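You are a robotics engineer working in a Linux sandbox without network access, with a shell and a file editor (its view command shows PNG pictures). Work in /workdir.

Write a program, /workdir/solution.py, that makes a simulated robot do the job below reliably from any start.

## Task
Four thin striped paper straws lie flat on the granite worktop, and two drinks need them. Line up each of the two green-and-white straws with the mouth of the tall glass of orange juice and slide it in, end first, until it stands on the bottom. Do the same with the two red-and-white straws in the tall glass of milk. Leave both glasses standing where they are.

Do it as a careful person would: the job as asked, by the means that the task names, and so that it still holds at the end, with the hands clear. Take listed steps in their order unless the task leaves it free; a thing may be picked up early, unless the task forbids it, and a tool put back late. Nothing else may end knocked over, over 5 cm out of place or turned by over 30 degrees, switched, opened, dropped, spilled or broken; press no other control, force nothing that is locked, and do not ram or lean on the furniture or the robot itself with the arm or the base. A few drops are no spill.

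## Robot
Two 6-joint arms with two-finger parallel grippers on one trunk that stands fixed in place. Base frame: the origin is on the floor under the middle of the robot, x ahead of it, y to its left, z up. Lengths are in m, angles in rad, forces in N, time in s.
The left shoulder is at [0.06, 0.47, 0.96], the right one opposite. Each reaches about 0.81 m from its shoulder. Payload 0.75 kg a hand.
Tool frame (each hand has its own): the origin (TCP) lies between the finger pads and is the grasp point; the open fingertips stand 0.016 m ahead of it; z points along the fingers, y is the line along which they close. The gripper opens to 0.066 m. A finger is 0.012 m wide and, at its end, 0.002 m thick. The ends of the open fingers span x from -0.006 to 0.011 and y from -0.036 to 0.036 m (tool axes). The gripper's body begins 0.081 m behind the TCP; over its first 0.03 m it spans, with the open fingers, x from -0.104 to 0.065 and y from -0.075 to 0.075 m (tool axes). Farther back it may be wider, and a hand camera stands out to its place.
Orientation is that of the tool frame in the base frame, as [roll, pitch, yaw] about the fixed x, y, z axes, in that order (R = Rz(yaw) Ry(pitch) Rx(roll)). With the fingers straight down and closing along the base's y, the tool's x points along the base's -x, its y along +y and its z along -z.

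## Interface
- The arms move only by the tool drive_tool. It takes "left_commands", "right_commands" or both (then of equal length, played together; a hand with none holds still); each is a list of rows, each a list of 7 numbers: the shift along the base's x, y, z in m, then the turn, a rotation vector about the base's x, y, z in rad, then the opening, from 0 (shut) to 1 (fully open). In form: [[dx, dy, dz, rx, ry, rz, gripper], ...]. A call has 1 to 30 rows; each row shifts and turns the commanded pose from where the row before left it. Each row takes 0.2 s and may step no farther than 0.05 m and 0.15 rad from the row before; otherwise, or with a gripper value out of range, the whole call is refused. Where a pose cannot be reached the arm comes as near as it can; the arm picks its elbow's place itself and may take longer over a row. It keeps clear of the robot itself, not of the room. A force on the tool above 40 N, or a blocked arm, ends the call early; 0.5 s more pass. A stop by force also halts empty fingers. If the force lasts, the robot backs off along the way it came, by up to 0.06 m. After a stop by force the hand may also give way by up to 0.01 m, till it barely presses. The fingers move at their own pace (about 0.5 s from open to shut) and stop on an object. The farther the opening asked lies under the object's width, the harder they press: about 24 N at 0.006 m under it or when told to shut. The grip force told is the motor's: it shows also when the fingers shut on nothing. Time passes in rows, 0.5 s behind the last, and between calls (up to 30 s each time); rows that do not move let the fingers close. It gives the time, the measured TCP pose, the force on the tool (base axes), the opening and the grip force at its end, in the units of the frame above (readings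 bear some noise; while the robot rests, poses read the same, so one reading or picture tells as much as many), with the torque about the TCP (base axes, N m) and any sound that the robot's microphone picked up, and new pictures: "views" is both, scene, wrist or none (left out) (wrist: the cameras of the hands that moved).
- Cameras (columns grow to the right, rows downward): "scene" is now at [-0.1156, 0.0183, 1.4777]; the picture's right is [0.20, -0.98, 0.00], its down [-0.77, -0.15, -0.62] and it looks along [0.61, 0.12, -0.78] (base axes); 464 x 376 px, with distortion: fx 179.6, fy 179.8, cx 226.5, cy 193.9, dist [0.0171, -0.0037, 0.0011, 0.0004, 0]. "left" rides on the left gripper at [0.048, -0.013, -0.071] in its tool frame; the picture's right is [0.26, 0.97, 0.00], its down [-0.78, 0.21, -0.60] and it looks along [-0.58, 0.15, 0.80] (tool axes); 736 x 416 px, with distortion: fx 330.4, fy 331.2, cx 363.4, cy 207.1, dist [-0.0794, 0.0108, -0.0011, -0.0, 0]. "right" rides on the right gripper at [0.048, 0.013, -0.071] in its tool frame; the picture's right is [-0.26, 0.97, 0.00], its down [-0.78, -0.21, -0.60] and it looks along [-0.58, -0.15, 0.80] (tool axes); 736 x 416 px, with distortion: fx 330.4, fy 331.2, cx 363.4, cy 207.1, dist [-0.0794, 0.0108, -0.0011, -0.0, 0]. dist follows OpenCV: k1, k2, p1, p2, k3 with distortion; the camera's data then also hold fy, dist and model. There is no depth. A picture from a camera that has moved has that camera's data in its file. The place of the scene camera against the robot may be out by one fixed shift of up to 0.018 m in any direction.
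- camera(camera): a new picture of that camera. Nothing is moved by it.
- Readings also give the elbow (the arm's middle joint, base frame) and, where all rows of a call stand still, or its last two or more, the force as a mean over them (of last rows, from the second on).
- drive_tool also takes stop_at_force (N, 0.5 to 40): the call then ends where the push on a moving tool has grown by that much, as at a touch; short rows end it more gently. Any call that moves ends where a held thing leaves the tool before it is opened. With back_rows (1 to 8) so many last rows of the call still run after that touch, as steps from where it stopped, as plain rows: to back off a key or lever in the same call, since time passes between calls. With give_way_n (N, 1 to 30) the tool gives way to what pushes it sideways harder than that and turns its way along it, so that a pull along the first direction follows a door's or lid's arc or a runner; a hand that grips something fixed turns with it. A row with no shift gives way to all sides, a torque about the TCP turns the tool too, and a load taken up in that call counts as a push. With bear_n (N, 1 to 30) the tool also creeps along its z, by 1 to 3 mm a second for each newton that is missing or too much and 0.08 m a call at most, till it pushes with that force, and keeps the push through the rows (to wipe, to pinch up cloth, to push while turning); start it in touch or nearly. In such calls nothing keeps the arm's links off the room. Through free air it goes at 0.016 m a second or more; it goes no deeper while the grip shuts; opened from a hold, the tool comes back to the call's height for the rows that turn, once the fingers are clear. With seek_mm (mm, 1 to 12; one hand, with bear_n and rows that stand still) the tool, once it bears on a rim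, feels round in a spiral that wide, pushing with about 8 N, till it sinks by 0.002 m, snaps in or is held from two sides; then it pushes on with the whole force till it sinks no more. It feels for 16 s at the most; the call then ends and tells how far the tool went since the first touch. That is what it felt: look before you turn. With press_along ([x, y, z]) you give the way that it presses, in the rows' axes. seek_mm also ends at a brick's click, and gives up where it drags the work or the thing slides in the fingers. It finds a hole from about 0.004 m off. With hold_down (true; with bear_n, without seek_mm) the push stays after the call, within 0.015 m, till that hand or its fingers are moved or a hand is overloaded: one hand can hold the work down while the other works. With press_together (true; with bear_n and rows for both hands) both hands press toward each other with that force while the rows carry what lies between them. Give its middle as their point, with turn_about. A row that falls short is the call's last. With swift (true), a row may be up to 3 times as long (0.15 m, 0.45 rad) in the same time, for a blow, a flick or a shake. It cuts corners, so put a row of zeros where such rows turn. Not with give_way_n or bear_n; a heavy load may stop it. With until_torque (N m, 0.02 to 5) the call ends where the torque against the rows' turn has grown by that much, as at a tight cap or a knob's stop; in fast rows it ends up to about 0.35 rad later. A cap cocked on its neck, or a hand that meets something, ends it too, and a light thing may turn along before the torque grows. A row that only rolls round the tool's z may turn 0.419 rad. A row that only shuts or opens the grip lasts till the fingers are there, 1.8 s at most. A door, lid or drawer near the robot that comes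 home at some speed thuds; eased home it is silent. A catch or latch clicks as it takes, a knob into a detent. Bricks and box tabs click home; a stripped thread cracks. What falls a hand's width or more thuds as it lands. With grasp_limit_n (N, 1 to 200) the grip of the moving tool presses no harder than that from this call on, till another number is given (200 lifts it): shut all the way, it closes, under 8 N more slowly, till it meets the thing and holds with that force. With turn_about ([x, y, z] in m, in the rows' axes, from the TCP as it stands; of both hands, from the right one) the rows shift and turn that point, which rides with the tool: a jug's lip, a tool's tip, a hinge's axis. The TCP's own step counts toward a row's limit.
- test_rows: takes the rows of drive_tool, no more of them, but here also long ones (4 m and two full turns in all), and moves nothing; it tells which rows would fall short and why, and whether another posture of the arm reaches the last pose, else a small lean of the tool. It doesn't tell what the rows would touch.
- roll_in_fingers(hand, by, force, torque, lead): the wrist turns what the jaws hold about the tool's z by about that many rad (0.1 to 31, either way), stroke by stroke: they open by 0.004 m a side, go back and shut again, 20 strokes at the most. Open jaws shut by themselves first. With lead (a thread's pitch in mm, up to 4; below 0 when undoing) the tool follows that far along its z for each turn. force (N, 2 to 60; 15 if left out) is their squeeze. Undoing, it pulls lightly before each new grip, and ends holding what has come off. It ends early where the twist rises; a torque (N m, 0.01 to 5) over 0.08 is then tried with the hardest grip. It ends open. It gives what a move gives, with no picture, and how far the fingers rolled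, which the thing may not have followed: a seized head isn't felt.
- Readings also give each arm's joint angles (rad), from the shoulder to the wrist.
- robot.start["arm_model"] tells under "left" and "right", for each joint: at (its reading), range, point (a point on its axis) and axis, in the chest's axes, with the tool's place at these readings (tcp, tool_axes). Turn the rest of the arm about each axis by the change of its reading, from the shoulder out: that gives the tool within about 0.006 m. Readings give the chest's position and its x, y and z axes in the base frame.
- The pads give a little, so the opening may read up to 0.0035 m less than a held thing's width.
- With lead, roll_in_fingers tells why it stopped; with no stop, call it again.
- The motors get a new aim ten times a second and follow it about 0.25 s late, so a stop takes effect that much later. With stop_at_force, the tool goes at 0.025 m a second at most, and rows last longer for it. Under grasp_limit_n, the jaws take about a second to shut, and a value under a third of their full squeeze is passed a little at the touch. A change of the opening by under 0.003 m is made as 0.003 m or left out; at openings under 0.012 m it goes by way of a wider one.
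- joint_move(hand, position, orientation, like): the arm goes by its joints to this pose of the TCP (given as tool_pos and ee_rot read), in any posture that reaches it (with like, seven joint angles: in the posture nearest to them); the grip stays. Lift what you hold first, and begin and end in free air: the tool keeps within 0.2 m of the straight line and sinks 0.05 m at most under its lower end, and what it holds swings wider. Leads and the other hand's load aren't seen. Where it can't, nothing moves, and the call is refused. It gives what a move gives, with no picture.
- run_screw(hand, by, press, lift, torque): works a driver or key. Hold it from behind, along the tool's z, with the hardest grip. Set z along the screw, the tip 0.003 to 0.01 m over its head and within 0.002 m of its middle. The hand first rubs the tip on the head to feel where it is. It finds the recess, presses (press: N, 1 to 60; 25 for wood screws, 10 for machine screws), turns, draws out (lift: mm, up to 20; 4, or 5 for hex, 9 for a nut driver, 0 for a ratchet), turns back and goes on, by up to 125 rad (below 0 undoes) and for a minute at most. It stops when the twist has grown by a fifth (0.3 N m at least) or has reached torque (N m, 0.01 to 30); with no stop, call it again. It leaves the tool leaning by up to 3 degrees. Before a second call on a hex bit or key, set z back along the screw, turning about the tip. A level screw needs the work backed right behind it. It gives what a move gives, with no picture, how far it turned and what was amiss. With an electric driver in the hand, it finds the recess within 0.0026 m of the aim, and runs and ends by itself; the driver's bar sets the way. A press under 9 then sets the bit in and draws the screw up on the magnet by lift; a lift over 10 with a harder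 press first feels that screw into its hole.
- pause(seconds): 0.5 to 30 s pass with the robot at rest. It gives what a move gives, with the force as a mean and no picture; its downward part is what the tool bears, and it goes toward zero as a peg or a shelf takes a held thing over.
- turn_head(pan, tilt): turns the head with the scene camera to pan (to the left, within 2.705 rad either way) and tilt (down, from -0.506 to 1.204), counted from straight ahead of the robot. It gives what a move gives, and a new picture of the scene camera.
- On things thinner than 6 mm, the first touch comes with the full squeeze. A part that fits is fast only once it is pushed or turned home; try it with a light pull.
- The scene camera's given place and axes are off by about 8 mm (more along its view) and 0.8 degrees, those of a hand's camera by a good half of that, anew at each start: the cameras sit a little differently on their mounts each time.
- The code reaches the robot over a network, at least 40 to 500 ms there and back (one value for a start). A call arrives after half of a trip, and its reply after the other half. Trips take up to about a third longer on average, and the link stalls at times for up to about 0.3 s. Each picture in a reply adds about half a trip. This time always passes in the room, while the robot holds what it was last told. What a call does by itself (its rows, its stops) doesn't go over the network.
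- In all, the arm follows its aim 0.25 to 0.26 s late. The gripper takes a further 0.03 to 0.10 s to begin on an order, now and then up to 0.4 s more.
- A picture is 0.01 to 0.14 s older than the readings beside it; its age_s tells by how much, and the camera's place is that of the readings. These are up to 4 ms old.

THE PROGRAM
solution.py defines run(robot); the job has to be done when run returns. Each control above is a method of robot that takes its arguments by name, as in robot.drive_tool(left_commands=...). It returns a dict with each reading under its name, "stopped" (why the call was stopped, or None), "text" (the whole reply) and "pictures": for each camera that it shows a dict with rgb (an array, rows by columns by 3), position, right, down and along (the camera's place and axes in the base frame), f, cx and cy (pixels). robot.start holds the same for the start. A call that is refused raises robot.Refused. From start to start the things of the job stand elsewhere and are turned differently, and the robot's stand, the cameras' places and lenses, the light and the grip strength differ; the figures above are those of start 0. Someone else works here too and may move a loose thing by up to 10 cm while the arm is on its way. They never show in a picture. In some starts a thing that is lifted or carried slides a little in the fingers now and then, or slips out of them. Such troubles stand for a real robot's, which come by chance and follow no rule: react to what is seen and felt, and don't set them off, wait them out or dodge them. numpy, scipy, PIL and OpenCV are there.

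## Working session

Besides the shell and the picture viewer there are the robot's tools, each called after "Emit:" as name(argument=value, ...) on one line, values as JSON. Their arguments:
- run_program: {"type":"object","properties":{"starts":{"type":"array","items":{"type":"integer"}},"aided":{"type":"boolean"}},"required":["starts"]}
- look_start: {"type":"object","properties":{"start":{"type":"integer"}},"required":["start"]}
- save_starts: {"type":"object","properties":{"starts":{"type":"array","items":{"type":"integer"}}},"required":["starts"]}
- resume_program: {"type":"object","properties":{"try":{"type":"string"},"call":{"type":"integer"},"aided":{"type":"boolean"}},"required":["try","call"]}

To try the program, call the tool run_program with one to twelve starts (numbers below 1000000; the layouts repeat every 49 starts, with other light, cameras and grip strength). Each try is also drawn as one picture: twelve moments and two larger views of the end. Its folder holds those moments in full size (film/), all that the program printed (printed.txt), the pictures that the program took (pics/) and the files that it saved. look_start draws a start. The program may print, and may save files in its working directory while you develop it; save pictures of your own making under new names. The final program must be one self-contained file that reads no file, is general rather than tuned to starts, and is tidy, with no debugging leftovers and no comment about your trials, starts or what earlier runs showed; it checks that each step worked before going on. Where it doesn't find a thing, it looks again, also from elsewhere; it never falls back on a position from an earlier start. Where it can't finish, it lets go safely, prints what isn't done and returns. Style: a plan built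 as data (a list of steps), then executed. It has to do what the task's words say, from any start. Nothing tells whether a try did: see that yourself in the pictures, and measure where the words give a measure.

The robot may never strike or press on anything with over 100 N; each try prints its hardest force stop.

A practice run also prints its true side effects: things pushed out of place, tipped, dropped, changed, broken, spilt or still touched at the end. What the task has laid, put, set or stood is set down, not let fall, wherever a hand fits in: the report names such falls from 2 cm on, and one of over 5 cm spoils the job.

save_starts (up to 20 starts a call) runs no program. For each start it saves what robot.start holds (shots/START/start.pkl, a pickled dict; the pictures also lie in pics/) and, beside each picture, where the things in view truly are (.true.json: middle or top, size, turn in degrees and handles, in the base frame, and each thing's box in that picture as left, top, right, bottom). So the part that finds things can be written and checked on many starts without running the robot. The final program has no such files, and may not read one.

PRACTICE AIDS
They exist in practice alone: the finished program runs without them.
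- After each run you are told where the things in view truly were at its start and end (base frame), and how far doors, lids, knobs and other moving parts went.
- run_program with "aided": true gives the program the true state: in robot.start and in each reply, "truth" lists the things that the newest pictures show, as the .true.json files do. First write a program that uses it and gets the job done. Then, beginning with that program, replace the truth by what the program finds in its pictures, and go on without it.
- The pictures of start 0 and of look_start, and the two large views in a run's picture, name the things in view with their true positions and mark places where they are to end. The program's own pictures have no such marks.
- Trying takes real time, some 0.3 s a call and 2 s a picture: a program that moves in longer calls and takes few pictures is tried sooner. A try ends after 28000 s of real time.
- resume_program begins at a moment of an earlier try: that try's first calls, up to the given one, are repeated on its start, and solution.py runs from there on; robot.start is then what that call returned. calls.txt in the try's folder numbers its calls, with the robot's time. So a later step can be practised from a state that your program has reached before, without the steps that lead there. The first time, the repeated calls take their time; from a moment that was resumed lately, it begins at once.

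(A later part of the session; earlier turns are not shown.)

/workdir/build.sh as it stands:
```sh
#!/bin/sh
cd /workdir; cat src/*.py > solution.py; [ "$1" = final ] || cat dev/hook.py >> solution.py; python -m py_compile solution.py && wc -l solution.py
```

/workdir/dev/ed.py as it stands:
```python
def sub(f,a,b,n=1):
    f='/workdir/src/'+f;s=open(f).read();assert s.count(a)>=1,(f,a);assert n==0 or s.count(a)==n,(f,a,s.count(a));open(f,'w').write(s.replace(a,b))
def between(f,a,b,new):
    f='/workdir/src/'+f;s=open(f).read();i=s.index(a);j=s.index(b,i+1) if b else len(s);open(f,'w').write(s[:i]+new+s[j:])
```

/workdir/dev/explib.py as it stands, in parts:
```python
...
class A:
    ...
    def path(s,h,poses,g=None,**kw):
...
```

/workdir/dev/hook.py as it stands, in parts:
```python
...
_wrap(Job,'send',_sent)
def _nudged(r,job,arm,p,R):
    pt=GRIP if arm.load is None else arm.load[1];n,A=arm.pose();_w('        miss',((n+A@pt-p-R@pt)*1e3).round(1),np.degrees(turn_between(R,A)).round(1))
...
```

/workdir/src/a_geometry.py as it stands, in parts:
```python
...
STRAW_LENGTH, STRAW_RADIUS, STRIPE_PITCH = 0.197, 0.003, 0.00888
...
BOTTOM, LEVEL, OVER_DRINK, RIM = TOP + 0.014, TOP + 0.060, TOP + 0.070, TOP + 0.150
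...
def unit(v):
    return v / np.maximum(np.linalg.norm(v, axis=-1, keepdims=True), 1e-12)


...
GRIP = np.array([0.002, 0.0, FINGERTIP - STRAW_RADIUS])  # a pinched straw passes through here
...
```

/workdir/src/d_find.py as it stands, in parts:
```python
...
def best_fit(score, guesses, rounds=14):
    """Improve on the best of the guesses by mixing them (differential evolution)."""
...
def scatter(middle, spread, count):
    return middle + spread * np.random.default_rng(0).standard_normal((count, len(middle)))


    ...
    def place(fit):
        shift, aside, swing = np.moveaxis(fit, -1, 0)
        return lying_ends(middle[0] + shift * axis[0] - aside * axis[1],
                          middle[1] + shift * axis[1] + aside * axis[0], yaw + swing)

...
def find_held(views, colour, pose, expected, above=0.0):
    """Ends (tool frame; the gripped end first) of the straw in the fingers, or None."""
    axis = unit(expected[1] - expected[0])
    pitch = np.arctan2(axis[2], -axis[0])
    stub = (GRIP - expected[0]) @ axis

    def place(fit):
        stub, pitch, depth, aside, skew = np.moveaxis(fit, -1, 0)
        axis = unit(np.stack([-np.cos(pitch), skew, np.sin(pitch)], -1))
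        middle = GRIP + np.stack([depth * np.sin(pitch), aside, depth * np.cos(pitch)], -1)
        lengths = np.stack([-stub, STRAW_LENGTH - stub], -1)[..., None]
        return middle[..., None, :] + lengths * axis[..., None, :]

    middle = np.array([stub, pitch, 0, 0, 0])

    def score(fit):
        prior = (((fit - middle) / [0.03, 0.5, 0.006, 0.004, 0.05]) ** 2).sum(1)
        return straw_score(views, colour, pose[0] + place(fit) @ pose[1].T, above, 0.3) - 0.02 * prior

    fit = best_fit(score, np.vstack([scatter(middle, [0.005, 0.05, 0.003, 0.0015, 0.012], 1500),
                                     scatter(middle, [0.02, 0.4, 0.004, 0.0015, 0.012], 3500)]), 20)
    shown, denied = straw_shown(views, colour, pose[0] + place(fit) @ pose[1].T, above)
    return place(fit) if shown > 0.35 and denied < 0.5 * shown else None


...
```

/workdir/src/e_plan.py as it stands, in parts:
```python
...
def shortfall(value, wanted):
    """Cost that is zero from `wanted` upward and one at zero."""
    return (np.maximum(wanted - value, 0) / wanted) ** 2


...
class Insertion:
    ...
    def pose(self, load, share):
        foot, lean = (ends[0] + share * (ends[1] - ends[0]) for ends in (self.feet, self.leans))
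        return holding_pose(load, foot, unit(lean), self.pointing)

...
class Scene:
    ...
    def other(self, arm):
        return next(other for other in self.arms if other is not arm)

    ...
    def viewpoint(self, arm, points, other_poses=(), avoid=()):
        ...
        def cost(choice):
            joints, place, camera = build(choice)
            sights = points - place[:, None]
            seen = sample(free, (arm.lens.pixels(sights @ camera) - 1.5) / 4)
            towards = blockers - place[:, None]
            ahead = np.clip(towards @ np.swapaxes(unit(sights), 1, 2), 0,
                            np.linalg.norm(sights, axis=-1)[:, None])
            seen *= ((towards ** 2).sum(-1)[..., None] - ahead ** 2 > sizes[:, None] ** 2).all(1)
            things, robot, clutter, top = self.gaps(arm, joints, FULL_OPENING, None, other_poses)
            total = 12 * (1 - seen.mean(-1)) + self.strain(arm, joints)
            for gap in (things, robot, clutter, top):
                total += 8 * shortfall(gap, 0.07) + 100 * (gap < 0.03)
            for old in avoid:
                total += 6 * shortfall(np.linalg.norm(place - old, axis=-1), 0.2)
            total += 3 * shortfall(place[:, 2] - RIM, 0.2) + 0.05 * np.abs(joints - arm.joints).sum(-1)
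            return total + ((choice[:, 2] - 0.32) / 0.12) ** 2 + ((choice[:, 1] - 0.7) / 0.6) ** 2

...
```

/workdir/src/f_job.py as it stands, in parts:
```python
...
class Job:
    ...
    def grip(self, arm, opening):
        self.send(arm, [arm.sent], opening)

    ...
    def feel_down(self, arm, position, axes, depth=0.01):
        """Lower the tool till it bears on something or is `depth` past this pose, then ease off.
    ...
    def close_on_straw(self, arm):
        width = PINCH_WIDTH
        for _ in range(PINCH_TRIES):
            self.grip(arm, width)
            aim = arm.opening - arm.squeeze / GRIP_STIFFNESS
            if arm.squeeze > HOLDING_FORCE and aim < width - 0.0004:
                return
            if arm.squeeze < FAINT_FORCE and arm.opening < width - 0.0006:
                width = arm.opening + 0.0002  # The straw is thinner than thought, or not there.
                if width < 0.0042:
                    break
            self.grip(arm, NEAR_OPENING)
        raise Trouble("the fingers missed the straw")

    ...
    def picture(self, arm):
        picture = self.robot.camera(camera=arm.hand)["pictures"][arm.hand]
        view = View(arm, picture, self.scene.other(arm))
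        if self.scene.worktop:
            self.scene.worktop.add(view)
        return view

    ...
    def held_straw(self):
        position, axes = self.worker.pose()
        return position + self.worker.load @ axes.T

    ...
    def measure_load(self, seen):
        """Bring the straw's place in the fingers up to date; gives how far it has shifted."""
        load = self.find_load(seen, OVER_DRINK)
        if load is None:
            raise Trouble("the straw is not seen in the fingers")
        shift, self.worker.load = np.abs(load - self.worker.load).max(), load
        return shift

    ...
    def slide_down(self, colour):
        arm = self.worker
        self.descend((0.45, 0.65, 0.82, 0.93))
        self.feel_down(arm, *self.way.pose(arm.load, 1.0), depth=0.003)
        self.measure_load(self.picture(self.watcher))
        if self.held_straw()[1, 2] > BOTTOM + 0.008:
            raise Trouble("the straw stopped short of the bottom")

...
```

```bash
cd /workdir; cat > /tmp/e2.py <<'EOF'
import sys; sys.path.insert(0,'/workdir/dev')
from ed import *
sub('f_job.py','''        self.feel_down(arm, *self.way.pose(arm.load, 1.0), depth=0.003)
        self.measure_load(self.picture(self.watcher))
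        if self.held_straw()[1, 2] > BOTTOM + 0.008:''','''        with contextlib.suppress(Trouble):  # On the bottom the straw may slide in the fingers.
            self.feel_down(arm, *self.way.pose(arm.load, 1.0), depth=0.0)
        self.measure_load(self.picture(self.watcher))
        if self.held_straw()[1, 2] > BOTTOM + 0.014:''')
sub('f_job.py','''            self.grip(arm, width)
            aim =''','''            with contextlib.suppress(Trouble):  # A grip that grazes the straw is told as a loss.
                self.grip(arm, width)
            aim =''')
sub('d_find.py','''    stub = (GRIP - expected[0]) @ axis

''','''    stub = (GRIP - expected[0]) @ axis
    off_grip = expected[0] + stub * axis - GRIP
    middle = np.array([stub, pitch, off_grip @ [np.sin(pitch), 0, np.cos(pitch)], off_grip[1], axis[1]])

''')
sub('d_find.py','''        middle = GRIP + np.stack([depth * np.sin(pitch), aside, depth * np.cos(pitch)], -1)
        lengths = np.stack([-stub, STRAW_LENGTH - stub], -1)[..., None]
        return middle[..., None, :] + lengths * axis[..., None, :]

    middle = np.array([stub, pitch, 0, 0, 0])

    def score(fit):
        prior = (((fit - middle) / [0.03, 0.5, 0.006, 0.004, 0.05]) ** 2).sum(1)
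''','''        gripped = GRIP + np.stack([depth * np.sin(pitch), aside, depth * np.cos(pitch)], -1)
        lengths = np.stack([-stub, STRAW_LENGTH - stub], -1)[..., None]
        return gripped[..., None, :] + lengths * axis[..., None, :]

    def score(fit):
        prior = (((fit - middle * [1, 1, 0, 0, 0]) / [0.03, 0.5, 0.006, 0.004, 0.12]) ** 2).sum(1)
''')
sub('d_find.py','''    fit = best_fit(score, np.vstack([scatter(middle, [0.005, 0.05, 0.003, 0.0015, 0.012], 1500),
                                     scatter(middle, [0.02, 0.4, 0.004, 0.0015, 0.012], 3500)]), 20)''',
'''    fit = best_fit(score, np.vstack([scatter(middle, [0.005, 0.05, 0.003, 0.0015, 0.012], 1500),
                                     scatter(middle, [0.008, 0.08, 0.003, 0.0015, 0.06], 1500),
                                     scatter(middle, [0.02, 0.4, 0.004, 0.0015, 0.02], 3000)]), 20)''')
sub('e_plan.py','''            total += 3 * shortfall(place[:, 2] - RIM, 0.2)''','''            if other.load is not None:
                # A held straw swings about the line along which the fingers close.
                total += 3 * shortfall(np.abs(unit(middle - place) @ other.pose()[1][:, 1]), 0.5)
            total += 3 * shortfall(place[:, 2] - RIM, 0.2)''')
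EOF
python /tmp/e2.py; sed -i 's/def _nudged(r,job,arm,p,R):/def _nudged(r,job,arm,p,R,**k):/' dev/hook.py; ./build.sh
```

```text
1589 solution.py
```

Emit:
run_program(starts=[31,8,4,6,40,7,9,10], aided=true)

```text
start 31: the program ran to its end; ended at 380 s after 285 calls; force stops 0; side effects: none; picture: runs/029_start31/film.png
truly, at the start (base frame, m): paper straw middle [0.511, 0.231, 0.903], turned 114.0 degrees; glass top [0.675, 0.147, 0.914], turned 27.0 degrees; paper straw middle [0.515, 0.057, 0.903], turned 39.0 degrees; paper straw middle [0.46, -0.119, 0.903], turned -38.0 degrees; glass top [0.658, -0.026, 0.914], turned -91.0 degrees; paper straw middle [0.596, -0.235, 0.903], turned 11.0 degrees; tall glass middle [0.675, 0.147, 0.975], turned 27.0 degrees; tall glass middle [0.658, -0.026, 0.975], turned -91.0 degrees
truly, at the end (base frame, m): paper straw middle [0.685, 0.134, 1.01], turned 131.0 degrees; glass top [0.675, 0.147, 0.914], turned 27.0 degrees; paper straw middle [0.681, 0.157, 1.008], turned -137.0 degrees; paper straw middle [0.668, -0.013, 1.011], turned -136.0 degrees; glass top [0.658, -0.026, 0.914], turned -91.0 degrees; paper straw middle [0.643, -0.033, 1.01], turned -7.0 degrees
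truly, parts that move: dial turns from 0 (shut) to 355 (open) degrees: 0 at the start, 0 to 0 on the way, 0 at the end; right island crockery cupboard door turns from 0 (shut) to 108 (open) degrees: 0 at the start, 0 to 0 on the way, 0 at the end; top island storage unit drawer slides from 0 (shut) to 475 (open) mm: 0 at the start, 0 to 0 on the way, 0 at the end; second island storage unit drawer slides from 0 (shut) to 475 (open) mm: 0 at the start, 0 to 0 on the way, 0 at the end; peeler swivel turns from -30 (shut) to 30 (open) degrees: 18.7 at the start, 18.7 to 18.7 on the way, 18.7 at the end; kitchen scale tare button slides from 0 (shut) to 2 (open) mm: -0 at the start, -0 to -0 on the way, -0 at the end; third island storage unit drawer slides from 0 (shut) to 475 (open) mm: 0 at the start, 0 to 0 on the way, 0 at the end
stand green straw 1 in the juice: the left arm stopped: stopped in row 2 (left hand): the held thing left the tool; the commanded pose is now the measured one

start 8: the program ran to its end; ended at 417 s after 301 calls; force stops 0; side effects: none; picture: runs/029_start8/film.png
truly, at the start (base frame, m): paper straw middle [0.508, 0.178, 0.903], turned -98.0 degrees; glass top [0.619, 0.117, 0.914], turned -104.0 degrees; paper straw middle [0.402, 0.104, 0.903], turned -122.0 degrees; paper straw middle [0.537, -0.185, 0.903], turned 66.0 degrees; glass top [0.513, -0.029, 0.914], turned 175.0 degrees; paper straw middle [0.633, -0.127, 0.903], turned -76.0 degrees; tall glass middle [0.513, -0.029, 0.975], turned 175.0 degrees; tall glass middle [0.619, 0.117, 0.975], turned -104.0 degrees; top island storage unit drawer middle [0.502, -0.12, 0.78], slid to 0.0 (shut 0.0, open 0.475); dial middle [0.61, -0.33, 0.948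], turned to 0.0 degrees (shut 0.0, open 355.0)
truly, at the end (base frame, m): paper straw middle [0.602, 0.126, 1.011], turned 5.0 degrees; glass top [0.619, 0.117, 0.914], turned -104.0 degrees; paper straw middle [0.634, 0.108, 1.011], turned -11.0 degrees; paper straw middle [0.525, -0.018, 1.011], turned -153.0 degrees; glass top [0.513, -0.029, 0.914], turned 175.0 degrees; paper straw middle [0.513, -0.017, 1.008], turned 94.0 degrees
truly, parts that move: top island storage unit drawer slides from 0 (shut) to 475 (open) mm: 0 at the start, 0 to 0 on the way, 0 at the end; dial turns from 0 (shut) to 355 (open) degrees: 0 at the start, 0 to 0 on the way, 0 at the end; kitchen scale tare button slides from 0 (shut) to 2 (open) mm: -0 at the start, -0 to -0 on the way, -0 at the end; second island storage unit drawer slides from 0 (shut) to 475 (open) mm: 0 at the start, 0 to 0 on the way, 0 at the end; peeler swivel turns from -30 (shut) to 30 (open) degrees: 18.7 at the start, 18.7 to 18.7 on the way, 18.7 at the end; third island storage unit drawer slides from 0 (shut) to 475 (open) mm: 0 at the start, 0 to 0 on the way, 0 at the end
stand red straw 2 in the milk: the straw did not come up with the fingers

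start 4: the program ran to its end; ended at 356 s after 246 calls; force stops 0; side effects: none; picture: runs/029_start4/film.png
truly, at the start (base frame, m): paper straw middle [0.471, 0.28, 0.903], turned 60.0 degrees; glass top [0.666, 0.155, 0.914], turned 178.0 degrees; paper straw middle [0.463, -0.004, 0.903], turned 89.0 degrees; paper straw middle [0.389, -0.237, 0.903], turned 64.0 degrees; glass top [0.661, -0.041, 0.914], turned -59.0 degrees; paper straw middle [0.486, -0.319, 0.903], turned -96.0 degrees; tall glass middle [0.661, -0.041, 0.975], turned -59.0 degrees; top island utensil unit drawer middle [0.553, 0.93, 0.78], slid to 0.0 (shut 0.0, open 0.475); top island storage unit drawer middle [0.552, -0.17, 0.78], slid to 0.0 (shut 0.0, open 0.475)
truly, at the end (base frame, m): paper straw middle [0.683, 0.153, 1.011], turned 179.0 degrees; glass top [0.666, 0.155, 0.914], turned 178.0 degrees; paper straw middle [0.66, 0.142, 1.009], turned -89.0 degrees; paper straw middle [0.674, -0.031, 1.011], turned -155.0 degrees; glass top [0.661, -0.041, 0.914], turned -59.0 degrees; paper straw middle [0.644, -0.051, 1.011], turned -11.0 degrees
truly, parts that move: top island utensil unit drawer slides from 0 (shut) to 475 (open) mm: 0 at the start, 0 to 0 on the way, 0 at the end; top island storage unit drawer slides from 0 (shut) to 475 (open) mm: 0 at the start, 0 to 0 on the way, 0 at the end; dial turns from 0 (shut) to 355 (open) degrees: 0 at the start, 0 to 0 on the way, 0 at the end; kitchen scale tare button slides from 0 (shut) to 2 (open) mm: -0 at the start, -0 to -0 on the way, -0 at the end; second island storage unit drawer slides from 0 (shut) to 475 (open) mm: 0 at the start, 0 to 0 on the way, 0 at the end; peeler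 swivel turns from -30 (shut) to 30 (open) degrees: 18.7 at the start, 18.7 to 18.7 on the way, 18.7 at the end; third island storage unit drawer slides from 0 (shut) to 475 (open) mm: 0 at the start, 0 to 0 on the way, 0 at the end
stand red straw 2 in the milk: the straw is not seen standing in the glass

start 6: the program ran to its end; ended at 321 s after 232 calls; force stops 0; side effects: none; picture: runs/029_start6/film.png
truly, at the start (base frame, m): paper straw middle [0.439, 0.28, 0.903], turned -93.0 degrees; glass top [0.627, 0.049, 0.914], turned 113.0 degrees; paper straw middle [0.556, 0.269, 0.903], turned 85.0 degrees; paper straw middle [0.393, -0.106, 0.903], turned 58.0 degrees; glass top [0.604, -0.069, 0.914], turned 2.0 degrees; paper straw middle [0.515, -0.254, 0.903], turned -20.0 degrees; tall glass middle [0.604, -0.069, 0.975], turned 2.0 degrees; tall glass middle [0.627, 0.049, 0.975], turned 113.0 degrees; top island storage unit drawer middle [0.552, -0.12, 0.78], slid to 0.0 (shut 0.0, open 0.475)
truly, at the end (base frame, m): paper straw middle [0.642, 0.042, 1.011], turned -10.0 degrees; glass top [0.627, 0.049, 0.914], turned 113.0 degrees; paper straw middle [0.618, 0.036, 1.01], turned 73.0 degrees; paper straw middle [0.61, -0.053, 1.011], turned -121.0 degrees; glass top [0.604, -0.069, 0.914], turned 2.0 degrees; paper straw middle [0.596, -0.085, 1.011], turned 33.0 degrees
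truly, parts that move: top island storage unit drawer slides from 0 (shut) to 475 (open) mm: 0 at the start, 0 to 0 on the way, 0 at the end; dial turns from 0 (shut) to 355 (open) degrees: 0 at the start, 0 to 0 on the way, 0 at the end; kitchen scale tare button slides from 0 (shut) to 2 (open) mm: -0 at the start, -0 to -0 on the way, -0 at the end; peeler swivel turns from -30 (shut) to 30 (open) degrees: 18.7 at the start, 18.7 to 18.7 on the way, 18.7 at the end; second island storage unit drawer slides from 0 (shut) to 475 (open) mm: 0 at the start, 0 to 0 on the way, 0 at the end

start 40: the program ran to its end; ended at 347 s after 234 calls; force stops 0; side effects: none; picture: runs/029_start40/film.png
truly, at the start (base frame, m): paper straw middle [0.385, 0.23, 0.903], turned 93.0 degrees; glass top [0.399, 0.064, 0.914], turned 34.0 degrees; paper straw middle [0.438, 0.23, 0.903], turned -84.0 degrees; paper straw middle [0.35, -0.207, 0.903], turned 7.0 degrees; glass top [0.548, -0.043, 0.914], turned -59.0 degrees; paper straw middle [0.564, -0.196, 0.903], turned 179.0 degrees; tall glass middle [0.399, 0.064, 0.975], turned 34.0 degrees; tall glass middle [0.548, -0.043, 0.975], turned -59.0 degrees; top island storage unit drawer middle [0.502, -0.12, 0.78], slid to 0.0 (shut 0.0, open 0.475); dial middle [0.61, -0.33, 0.948], turned to 0.0 degrees (shut 0.0, open 355.0)
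truly, at the end (base frame, m): paper straw middle [0.398, 0.077, 1.009], turned 61.0 degrees; glass top [0.399, 0.064, 0.914], turned 34.0 degrees; paper straw middle [0.409, 0.051, 1.011], turned 125.0 degrees; paper straw middle [0.556, -0.028, 1.011], turned 58.0 degrees; glass top [0.548, -0.043, 0.914], turned -59.0 degrees; paper straw middle [0.538, -0.058, 1.01], turned -159.0 degrees
truly, parts that move: top island storage unit drawer slides from 0 (shut) to 475 (open) mm: 0 at the start, 0 to 0 on the way, 0 at the end; dial turns from 0 (shut) to 355 (open) degrees: 0 at the start, 0 to 0 on the way, 0 at the end; kitchen scale tare button slides from 0 (shut) to 2 (open) mm: -0 at the start, -0 to -0 on the way, -0 at the end; right island crockery cupboard door turns from 0 (shut) to 108 (open) degrees: 0 at the start, 0 to 0 on the way, 0 at the end; second island storage unit drawer slides from 0 (shut) to 475 (open) mm: 0 at the start, 0 to 0 on the way, 0 at the end; peeler swivel turns from -30 (shut) to 30 (open) degrees: 18.7 at the start, 18.7 to 18.7 on the way, 18.7 at the end

start 7: the program ran to its end; ended at 333 s after 251 calls; force stops 1, the hardest at 40 N; side effects: none; picture: runs/029_start7/film.png
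truly, at the start (base frame, m): paper straw middle [0.429, 0.18, 0.903], turned -178.0 degrees; glass top [0.588, 0.021, 0.914], turned -62.0 degrees; paper straw middle [0.358, 0.103, 0.903], turned 13.0 degrees; paper straw middle [0.387, -0.214, 0.903], turned -43.0 degrees; glass top [0.651, -0.082, 0.914], turned 148.0 degrees; paper straw middle [0.633, -0.241, 0.903], turned 81.0 degrees; tall glass middle [0.588, 0.021, 0.975], turned -62.0 degrees; top island storage unit drawer middle [0.502, -0.22, 0.78], slid to 0.0 (shut 0.0, open 0.475); tall glass middle [0.651, -0.082, 0.975], turned 148.0 degrees; dial middle [0.61, -0.43, 0.948], turned to 0.0 degrees (shut 0.0, open 355.0); kitchen timer middle [0.61, -0.43, 0.917], turned -80.0 degrees
truly, at the end (base frame, m): paper straw middle [0.572, 0.028, 1.01], turned 117.0 degrees; glass top [0.588, 0.021, 0.914], turned -62.0 degrees; paper straw middle [0.603, 0.016, 1.011], turned 161.0 degrees; paper straw middle [0.662, -0.07, 1.011], turned -129.0 degrees; glass top [0.651, -0.082, 0.914], turned 148.0 degrees; paper straw middle [0.643, -0.096, 1.01], turned 94.0 degrees
truly, parts that move: top island storage unit drawer slides from 0 (shut) to 475 (open) mm: 0 at the start, 0 to 0 on the way, 0 at the end; dial turns from 0 (shut) to 355 (open) degrees: 0 at the start, 0 to 0 on the way, 0 at the end; kitchen scale tare button slides from 0 (shut) to 2 (open) mm: -0 at the start, -0 to -0 on the way, -0 at the end; right island crockery cupboard door turns from 0 (shut) to 108 (open) degrees: 0 at the start, 0 to 0 on the way, 0 at the end; peeler swivel turns from -30 (shut) to 30 (open) degrees: 18.7 at the start, 18.7 to 18.7 on the way, 18.7 at the end; second island storage unit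 drawer slides from 0 (shut) to 475 (open) mm: 0 at the start, 0 to 0 on the way, 0 at the end
stand red straw 2 in the milk: the right arm stopped: stopped in row 9 (right hand): the force on the tool passed its limit at 40 N (the readings are from after the stop); the commanded pose is now the measured one

start 9: the program ran to its end; ended at 398 s after 242 calls; force stops 0; side effects: none; picture: runs/029_start9/film.png
truly, at the start (base frame, m): paper straw middle [0.378, 0.261, 0.903], turned 109.0 degrees; glass top [0.483, 0.075, 0.914], turned -151.0 degrees; paper straw middle [0.534, 0.209, 0.903], turned -130.0 degrees; paper straw middle [0.379, -0.032, 0.903], turned -162.0 degrees; glass top [0.591, 0.013, 0.914], turned 97.0 degrees; paper straw middle [0.529, -0.193, 0.903], turned -89.0 degrees; tall glass middle [0.483, 0.075, 0.975], turned -151.0 degrees; tall glass middle [0.591, 0.013, 0.975], turned 97.0 degrees; top island storage unit drawer middle [0.502, -0.07, 0.78], slid to 0.0 (shut 0.0, open 0.475); dial middle [0.61, -0.28, 0.948], turned to 0.0 degrees (shut 0.0, open 355.0); kitchen timer middle [0.61, -0.28, 0.917], turned -80.0 degrees
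truly, at the end (base frame, m): paper straw middle [0.499, 0.072, 1.011], turned 167.0 degrees; glass top [0.483, 0.075, 0.914], turned -151.0 degrees; paper straw middle [0.474, 0.066, 1.009], turned 67.0 degrees; paper straw middle [0.602, 0.025, 1.011], turned 50.0 degrees; glass top [0.591, 0.013, 0.914], turned 97.0 degrees; paper straw middle [0.577, 0.001, 1.011], turned -98.0 degrees
truly, parts that move: top island storage unit drawer slides from 0 (shut) to 475 (open) mm: 0 at the start, 0 to 0 on the way, 0 at the end; dial turns from 0 (shut) to 355 (open) degrees: 0 at the start, 0 to 0 on the way, 0 at the end; kitchen scale tare button slides from 0 (shut) to 2 (open) mm: -0 at the start, -0 to -0 on the way, -0 at the end; peeler swivel turns from -30 (shut) to 30 (open) degrees: 18.7 at the start, 18.7 to 18.7 on the way, 18.7 at the end; second island storage unit drawer slides from 0 (shut) to 475 (open) mm: 0 at the start, 0 to 0 on the way, 0 at the end

start 10: the program ran to its end; ended at 323 s after 231 calls; force stops 0; side effects: none; picture: runs/029_start10/film.png
truly, at the start (base frame, m): paper straw middle [0.535, 0.266, 0.903], turned 1.0 degrees; paper straw middle [0.378, 0.126, 0.903], turned -140.0 degrees; paper straw middle [0.33, -0.077, 0.903], turned -155.0 degrees; glass top [0.54, 0.016, 0.914], turned 39.0 degrees; paper straw middle [0.534, -0.247, 0.903], turned -93.0 degrees; tall glass middle [0.54, 0.016, 0.975], turned 39.0 degrees; top island storage unit drawer middle [0.502, -0.12, 0.78], slid to 0.0 (shut 0.0, open 0.475); tall glass middle [0.651, 0.038, 0.975], turned -95.0 degrees
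truly, at the end (base frame, m): paper straw middle [0.636, 0.04, 1.009], turned -151.0 degrees; glass top [0.651, 0.038, 0.914], turned -95.0 degrees; paper straw middle [0.664, 0.026, 1.011], turned -46.0 degrees; paper straw middle [0.548, 0.031, 1.011], turned 64.0 degrees; glass top [0.54, 0.016, 0.914], turned 39.0 degrees; paper straw middle [0.543, 0.003, 1.009], turned 136.0 degrees
truly, parts that move: top island storage unit drawer slides from 0 (shut) to 475 (open) mm: 0 at the start, 0 to 0 on the way, 0 at the end; dial turns from 0 (shut) to 355 (open) degrees: 0 at the start, 0 to 0 on the way, 0 at the end; kitchen scale tare button slides from 0 (shut) to 2 (open) mm: -0 at the start, -0 to -0 on the way, -0 at the end; second island storage unit drawer slides from 0 (shut) to 475 (open) mm: 0 at the start, 0 to 0 on the way, 0 at the end; peeler swivel turns from -30 (shut) to 30 (open) degrees: 18.7 at the start, 18.7 to 18.7 on the way, 18.7 at the end
```

```bash
cd /workdir; grep -n -B14 -A8 "force on the tool passed" runs/029_start7/dev.txt | grep -v TRUE | cut -c1-260 | head -60
```

```text
451- 267.4    #199 r p [ 0.6242 -0.3139  0.9178] lag [ 0.4 -1.1 -1. ] [ 0  3 -3 -6  2  0] F 0 op 13.0/12.9/0.1  q [ 0.29  0.82  0.78 -0.07  1.42 -1.11]
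452- 268.3    #200 r p [ 0.624  -0.3139  0.9168] lag [ 0.2 -1.1 -2. ] [ 0  6 -5 -5  4  0] F 6 op 5.0/6.0/0.0  q [ 0.29  0.82  0.78 -0.07  1.42 -1.11]
453- 269.1    #201 r p [ 0.6247 -0.3142  0.9176] lag [ 0.9 -1.4 -1.2] [-2  4 -4 -3  1 -2] F 5 op 13.0/12.3/0.0  q [ 0.29  0.82  0.78 -0.06  1.42 -1.11]
454- 269.9    #202 r p [ 0.6244 -0.3142  0.9169] lag [ 0.6 -1.4 -1.9] [-1  4  0 -5 -2 -2] F 11 op 5.0/4.5/0.0  q [ 0.29  0.82  0.78 -0.06  1.42 -1.11]
455- 270.9    #203 r p [ 0.6256 -0.3141  0.9178] lag [ 1.8 -1.3 -1. ] [-1  5 -5 -6 -3 -2] F 7 op 13.0/11.7/0.0  q [ 0.29  0.82  0.78 -0.07  1.41 -1.11]
456- 271.8    #204 r p [ 0.6246 -0.3139  0.9171] lag [ 0.8 -1.1 -1.7] [-1  4 -2 -3 -1 -3] F 2 op 5.0/4.8/0.1  q [ 0.29  0.82  0.78 -0.06  1.42 -1.12]
457- 272.6    #205 r p [ 0.6253 -0.3142  0.9178] lag [ 1.5 -1.4 -1. ] [-1  5 -6 -5 -1 -3] F 7 op 13.0/12.0/0.1  q [ 0.29  0.82  0.77 -0.07  1.42 -1.12]
458- 273.6    #206 r p [ 0.6247 -0.3143  0.9168] lag [ 0.9 -1.5 -2. ] [-2  2  3 -4 -6 -3] F 15 op 5.0/4.5/1.9  q [ 0.29  0.82  0.78 -0.06  1.41 -1.12]
459- 274.5    #207 r p [ 0.6244 -0.3132  0.9372] lag [-0.8 -0.9 -8.8] [ -1  22 -14   1  15  -6] F -6 op 5.0/4.5/1.8  q [ 0.29  0.84  0.67 -0.06  1.52 -1.12]
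460- 274.5         miss [-0.4  1.1 -3.8] [0.  0.9 0.1]
461- 275.7    #208 r p [ 0.6251 -0.3134  0.9836] lag [ -0.5  -1.1 -10. ] [ -1  -4  41  -1 -21   0] F -8 op 5.0/4.5/1.6 foot [ 0.6552 -0.1409  0.9714] q [ 0.29  0.87  0.46 -0.06  1.68 -1.13]
462- 275.7         miss [ 1.6 -0.2 -1.1] [ 0.2 -1.1 -0.2]
463- 275.7 LINE_UP ['red']
464- 275.7 PARK []
465: 278.8    REPLY stopped in row 9 (right hand): the force on the tool passed its limit at 40 N (the readings are from after the stop); the commanded pose is now the measured one ['stops so far: 1, the hardest at 40 N', 'stopped in row 9 (right hand): the fo
466: 278.8 PRINT stand red straw 2 in the milk: the right arm stopped: stopped in row 9 (right hand): the force on the tool passed its limit at 40 N (the readings are from after the stop); the commanded pose is now the measured one
467- 278.8 RECOVER []
468- 278.8 PICK_UP ['red']
469- 278.8 LINE_UP ['red']
470- 278.8 PARK []
471- 278.8 ANCHOR []
472- 280.4    REPLY None ['stops so far: 1, the hardest at 40 N']
473- 284.4    REPLY None ['stops so far: 1, the hardest at 40 N']
474- 284.4    #211 r p [ 0.6364 -0.085   1.2511] lag [ 2.4 -4.4 -3.9] [-6 -5 16 -5  2 12] F 7 op 5.0/4.5/2.1 foot [ 0.6466 -0.0815  1.0759] q [ 0.71  0.58  0.74 -1.04  0.49 -2.15]
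```

```bash
cd /workdir; grep -n -B32 -A6 "REPLY" runs/029_start31/dev.txt | grep -v -e TRUE -e miss | cut -c1-220 | head -40; echo ------; grep -n -B36 -A3 "did not come up" runs/029_start8/dev.txt | grep -v -e TRUE -e miss | cut -c1-220
```

```text
45-  62.6 PINCH ['green']
46-  65.7    #29 l p [0.4789 0.301  0.9701] lag [-2.7  3.3 -5.9] [ 5  2 17 -1 -3 -3] F -2 op 36.0/36.0/0.0  q [-0.39  0.35  1.38 -0.    1.42  0.76]
47-  66.6    #30 l p [0.4833 0.2977 0.9737] lag [-0.9  3.2 -8.2] [ 5  9 13  1 -5  4] F -4 op 36.0/36.0/0.2  q [-0.39  0.36  1.36  0.    1.42  0.77]
49-  66.6    #31 PIC left ties 9 off [0.1 0.6 0.2] [-0.08  0.01  0.  ]
50-  66.6    sight [[-0.9, 4.7, 0.0], [-1.5, 4.4, 0.0]] shift [-1.4  4.5  0. ]
51-  68.0    #32 l p [0.4805 0.2992 0.9456] lag [ 0.9 -0.4 -0.5] [ -2   8 -11   4  10  -3] F 5 op 36.0/36.0/0.1  q [-0.39  0.37  1.45  0.    1.33  0.76]
53-  68.8    #33 l p [0.479  0.3007 0.9389] lag [-0.2 -1.9 -2.6] [-5  9 -6  1  4 -5] F 6 op 36.0/36.0/0.0  q [-0.39  0.37  1.47 -0.    1.31  0.77]
55-  68.8    #34 PIC left ties 7 off [ 0.5 -0.  -0. ] [-0.1   0.02 -0.05]
56-  68.8    sight [[-2.0, 3.6, 0.0], [-0.9, 4.0, 0.0]] shift [-1.  4.  0.]
57-  70.5    #35 l p [0.4789 0.3065 0.9285] lag [-0.5 -1.6 -2.1] [-4  8 -6  2  6 -4] F 6 op 26.0/25.9/0.0  q [-0.37  0.37  1.5   0.    1.27  0.78]
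59-  70.5 FEEL_DOWN []
60-  71.3    #36 l p [0.4802 0.3076 0.9258] lag [ 0.6 -0.1 -1.2] [ 0  5 -5  1  3  3] F 6 op 26.0/25.9/0.0  q [-0.37  0.37  1.51 -0.    1.26  0.79]
62-  72.1    #37 l p [0.4798 0.3078 0.9215] lag [ 1.2  1.5 -2. ] [ 4  7 -5  1  3  9] F 6 op 26.0/25.9/0.0  q [-0.37  0.38  1.51 -0.    1.25  0.79]
64-  72.9    #38 l p [0.4788 0.3064 0.9192] lag [ 0.9  1.7 -0.8] [ 4  6 -6  1  7 10] F 5 op 26.0/25.9/0.0  q [-0.37  0.38  1.52 -0.    1.25  0.79]
66-  73.7    #39 l p [0.4787 0.3063 0.9156] lag [ 0.5  1.8 -0.9] [ 4  4 -3  1  5  7] F 11 op 26.0/26.2/0.2  q [-0.38  0.38  1.53  0.    1.23  0.78]
68-  74.6    #40 l p [0.4789 0.3064 0.9155] lag [0.2 2.1 2.5] [ 4 -3 -4  0 10  4] F 11 op 26.0/26.6/1.9  q [-0.37  0.38  1.53 -0.    1.23  0.78]
70-  75.4    #41 l p [0.479  0.3064 0.9155] lag [0.1 2.3 6. ] [ 5 -9 -7 -1 16  2] F 17 op 26.0/26.6/1.7  q [-0.37  0.38  1.53 -0.    1.23  0.78]
72-  76.2    #42 l p [0.4789 0.3064 0.9155] lag [0.4 2.1 1.4] [ 5 -1 -3  0  7  6] F 11 op 26.0/26.2/1.3  q [-0.37  0.38  1.53 -0.    1.23  0.78]
73-  76.2   touch at -0.00046207113416496526
74-  77.2    #43 l p [0.4784 0.306  0.9155] lag [-0.1  1.7  1.4] [ 3 -1 -4  0  9  6] F 10 op 13.0/14.3/3.6  q [-0.38  0.38  1.53 -0.    1.23  0.78]
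75-  77.2 CLOSE_ON_STRAW []
76-  78.0    #44 l p [0.4781 0.3058 0.9154] lag [-0.4  1.5  1.3] [ 2 -1 -3  2 10  2] F 13 op 5.6/5.9/2.9  q [-0.38  0.38  1.53  0.    1.23  0.78]
77:  79.6    REPLY stopped in row 2 (left hand): the held thing left the tool; the commanded pose is now the measured one ['stopped in row 2 (left hand): the held thing left the tool; the commanded pose is now the measur
78-  79.6 PRINT stand green straw 1 in the juice: the left arm stopped: stopped in row 2 (left hand): the held thing left the tool; the commanded pose is now the measured one
79-  79.6 RECOVER []
80-  80.6    #46 l p [0.4816 0.3042 0.9398] lag [-0.1  0.  -0.1] [0 0 1 0 0 0] F 1 op 26.0/25.5/0.1  q [-0.38  0.36  1.47  0.    1.3   0.78]
81-  81.8    #47 l p [0.4845 0.3032 0.9907] lag [  1.7  -0.6 -15.8] [ 0 33  3  2 -6  0] F -8 op 26.0/25.5/0.0  q [-0.38  0.33  1.36  0.    1.43  0.78]
83-  81.8 PICK_UP ['green']
------
446- 283.3    #193 r p [ 0.6508 -0.1952  0.9209] lag [-1.7 -0.3 -5.9] [ 1  8  1 -3  7  3] F -3 op 5.6/5.8/0.4  q [ 0.34  0.91  0.67  0.34  1.17 -1.62]
447- 284.1    #194 r p [ 0.6515 -0.1951  0.9213] lag [-0.9 -0.2 -5.6] [ 1  7  2 -2  2  1] F 7 op 13.0/12.6/0.0  q [ 0.34  0.9   0.67  0.34  1.17 -1.62]
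448- 285.1    #195 r p [ 0.6515 -0.195   0.9211] lag [-0.9 -0.1 -5.7] [ 0  9 -1  0  4  1] F 3 op 5.6/5.4/0.7  q [ 0.34  0.91  0.67  0.34  1.17 -1.62]
449- 286.0    #196 r p [ 0.6516 -0.1953  0.9212] lag [-0.8 -0.4 -5.6] [ 0  9 -1  0  4  1] F -2 op 13.0/13.0/0.1  q [ 0.34  0.91  0.67  0.34  1.17 -1.62]
450- 287.0    #197 r p [ 0.6515 -0.1953  0.9208] lag [-0.9 -0.4 -6. ] [-1 11 -4  0  7  1] F -1 op 5.6/6.1/0.2  q [ 0.34  0.91  0.67  0.34  1.17 -1.62]
451- 288.1    #198 r p [ 0.6518 -0.1953  0.9212] lag [-0.6 -0.4 -5.6] [-1 10 -3  2  5  0] F -1 op 13.0/12.6/0.1  q [ 0.34  0.91  0.67  0.35  1.17 -1.62]
452- 289.1    #199 r p [ 0.6514 -0.1961  0.9209] lag [-1.1 -1.2 -5.9] [-1 12 -9 -2 14  2] F 0 op 5.6/5.8/0.6  q [ 0.34  0.91  0.66  0.34  1.18 -1.62]
453- 290.1    #200 r p [ 0.6523 -0.1958  0.9209] lag [-0.1 -0.9 -5.9] [-2 11 -3  2  3  0] F 12 op 13.0/12.6/0.1  q [ 0.34  0.91  0.67  0.35  1.17 -1.62]
454- 291.2    #201 r p [ 0.6524 -0.1961  0.9207] lag [-0.1 -1.2 -6.2] [-1 10 -2 -2  2  0] F 3 op 5.6/5.6/0.3  q [ 0.34  0.91  0.67  0.34  1.17 -1.62]
455- 292.2    #202 r p [ 0.6528 -0.1963  0.9211] lag [ 0.4 -1.4 -5.7] [-3  8  3  3 -3 -2] F 8 op 13.0/12.0/0.0  q [ 0.34  0.91  0.67  0.35  1.16 -1.63]
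456- 297.8    #203 r p [ 0.6524 -0.1966  0.9199] lag [ 0.  -1.7 -7. ] [-2  9  4 -2 -2  0] F 7 op 5.6/5.8/0.1  q [ 0.34  0.91  0.68  0.34  1.17 -1.62]
457- 298.9    #204 r p [ 0.6534 -0.1966  0.9211] lag [ 0.9 -1.7 -5.8] [-2 11 -4 -3  0  2] F -1 op 13.0/12.2/0.1  q [ 0.34  0.91  0.67  0.34  1.17 -1.62]
458- 299.7    #205 r p [ 0.6526 -0.1969  0.92  ] lag [ 0.2 -2.  -6.9] [-3  7  6 -1 -4  3] F 10 op 5.6/6.2/0.0  q [ 0.34  0.9   0.68  0.34  1.16 -1.62]
459- 300.7    #206 r p [ 0.6527 -0.197   0.9212] lag [ 0.2 -2.1 -5.7] [-3  8  1 -2  1  1] F 1 op 13.0/12.8/0.0  q [ 0.34  0.91  0.67  0.34  1.17 -1.62]
460- 301.8    #207 r p [ 0.6525 -0.1969  0.9209] lag [ 0. -2. -6.] [-3  9 -1 -2  3  1] F 6 op 5.6/5.6/0.5  q [ 0.34  0.91  0.67  0.34  1.17 -1.62]
461- 302.6    #208 r p [ 0.6529 -0.1969  0.9209] lag [ 0.4 -2.  -5.9] [-3  9 -1  0  1  0] F 6 op 13.0/12.2/0.1  q [ 0.34  0.91  0.67  0.34  1.17 -1.62]
462- 303.6    #209 r p [ 0.6527 -0.1975  0.9205] lag [ 0.2 -2.6 -6.4] [-2 10 -2 -7  4  6] F 1 op 5.6/6.4/0.6  q [ 0.34  0.91  0.67  0.34  1.17 -1.62]
463- 304.7    #210 r p [ 0.6532 -0.1972  0.9213] lag [ 0.7 -2.3 -5.6] [-3 10 -4 -5  3  6] F 2 op 13.0/13.0/0.1  q [ 0.34  0.91  0.67  0.34  1.17 -1.62]
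464- 305.7    #211 r p [ 0.6529 -0.1972  0.92  ] lag [ 0.4 -2.3 -6.9] [-2  8  5 -4 -4  5] F 7 op 5.6/5.8/0.0  q [ 0.34  0.9   0.68  0.34  1.16 -1.62]
465- 306.7    #212 r p [ 0.6531 -0.197   0.9212] lag [ 0.7 -2.1 -5.7] [-3  7  3 -2 -3  0] F -0 op 13.0/12.2/0.1  q [ 0.34  0.9   0.68  0.34  1.16 -1.62]
466- 307.8    #213 r p [ 0.6527 -0.1969  0.9207] lag [ 0.2 -2.  -6.2] [-2  9  1 -3  1  2] F 6 op 5.6/6.6/0.4  q [ 0.34  0.91  0.67  0.34  1.17 -1.62]
467- 308.6    #214 r p [ 0.6534 -0.1968  0.9211] lag [ 1.  -1.9 -5.8] [-3  8  2 -1 -4  0] F 9 op 13.0/12.0/0.1  q [ 0.34  0.91  0.67  0.34  1.16 -1.62]
468- 309.6    #215 r p [ 0.653  -0.1972  0.9199] lag [ 0.5 -2.3 -7. ] [-2  7  7 -5 -6  2] F 7 op 5.6/5.9/0.0  q [ 0.34  0.9   0.68  0.34  1.16 -1.62]
469- 310.6    #216 r p [ 0.6542 -0.1968  0.9211] lag [ 1.8 -2.  -5.8] [ -3   8   3  -3 -10   1] F 9 op 13.0/12.2/0.1  q [ 0.34  0.91  0.68  0.34  1.16 -1.62]
470- 311.7    #217 r p [ 0.6521 -0.1972  0.9208] lag [-0.4 -2.3 -6.1] [-2  7  2 -4  3  3] F -1 op 5.6/6.4/1.1  q [ 0.34  0.9   0.67  0.34  1.17 -1.62]
471- 312.5    #218 r p [ 0.6527 -0.1969  0.9212] lag [ 0.2 -2.  -5.7] [-3  8  0 -2  1  3] F 3 op 13.0/12.8/0.0  q [ 0.34  0.91  0.67  0.34  1.17 -1.62]
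472- 313.6    #219 r p [ 0.6526 -0.1969  0.9208] lag [ 0.1 -2.  -6. ] [-3 10 -3 -2  4  4] F 5 op 5.6/5.8/0.3  q [ 0.34  0.91  0.67  0.34  1.17 -1.62]
473- 314.4    #220 r p [ 0.6529 -0.1968  0.921 ] lag [ 0.5 -1.9 -5.9] [-3  8  2  0 -2  2] F 6 op 13.0/12.2/0.1  q [ 0.34  0.91  0.67  0.34  1.17 -1.62]
474- 315.4    #221 r p [ 0.6524 -0.1973  0.92  ] lag [-0.1 -2.4 -6.9] [-2  7  5 -6 -1  4] F 5 op 5.6/6.4/0.1  q [ 0.34  0.9   0.68  0.34  1.17 -1.62]
475- 316.6    #222 r p [ 0.6534 -0.197   0.9212] lag [ 1.  -2.1 -5.7] [ -2   5   8  -3 -10   3] F 4 op 13.0/12.5/0.0  q [ 0.34  0.9   0.68  0.34  1.16 -1.62]
476- 317.7    #223 r p [ 0.653  -0.1972  0.921 ] lag [ 0.5 -2.3 -5.9] [-3  7  3 -3 -2  2] F 1 op 5.6/5.3/1.6  q [ 0.34  0.9   0.68  0.34  1.17 -1.62]
477- 318.7    #224 r p [ 0.6516 -0.1969  0.9354] lag [ -1.8  -2.3 -14.5] [-3  8 26  1 -9 -8] F -6 op 5.6/5.3/0.5  q [ 0.34  0.91  0.62  0.34  1.23 -1.61]
479- 319.5    #225 r p [ 0.6516 -0.1969  0.9359] lag [ -1.8  -2.3 -14. ] [-3  9 24  1 -7 -7] F -6 op 5.6/5.3/0.5  q [ 0.34  0.91  0.61  0.34  1.23 -1.61]
480- 320.4    #226 r p [ 0.6515 -0.1965  0.9359] lag [ -1.9  -1.9 -14. ] [-2  9 24  1 -7 -6] F -5 op 5.6/5.3/0.4  q [ 0.34  0.91  0.61  0.34  1.23 -1.61]
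481- 321.2    #227 r p [ 0.6515 -0.1964  0.936 ] lag [ -1.9  -1.8 -13.9] [-2  9 23  1 -7 -6] F -5 op 5.6/5.3/0.5  q [ 0.34  0.91  0.61  0.34  1.23 -1.6 ]
482: 321.2 PRINT stand red straw 2 in the milk: the straw did not come up with the fingers
483- 321.2 RECOVER []
484- 322.2    #228 r p [ 0.652  -0.196   0.9413] lag [-1.5 -1.4 -8.7] [-2 15 -6 -1 14  1] F -6 op 26.0/26.2/0.1  q [ 0.34  0.92  0.58  0.33  1.25 -1.6 ]
485- 323.5    #229 r p [ 0.6514 -0.1966  0.9864] lag [ 1.5 -1.1 -8.5] [ -2  37 -48  -3  26  12] F -5 op 26.0/26.2/0.0  q [ 0.34  0.96  0.36  0.32  1.41 -1.54]
```

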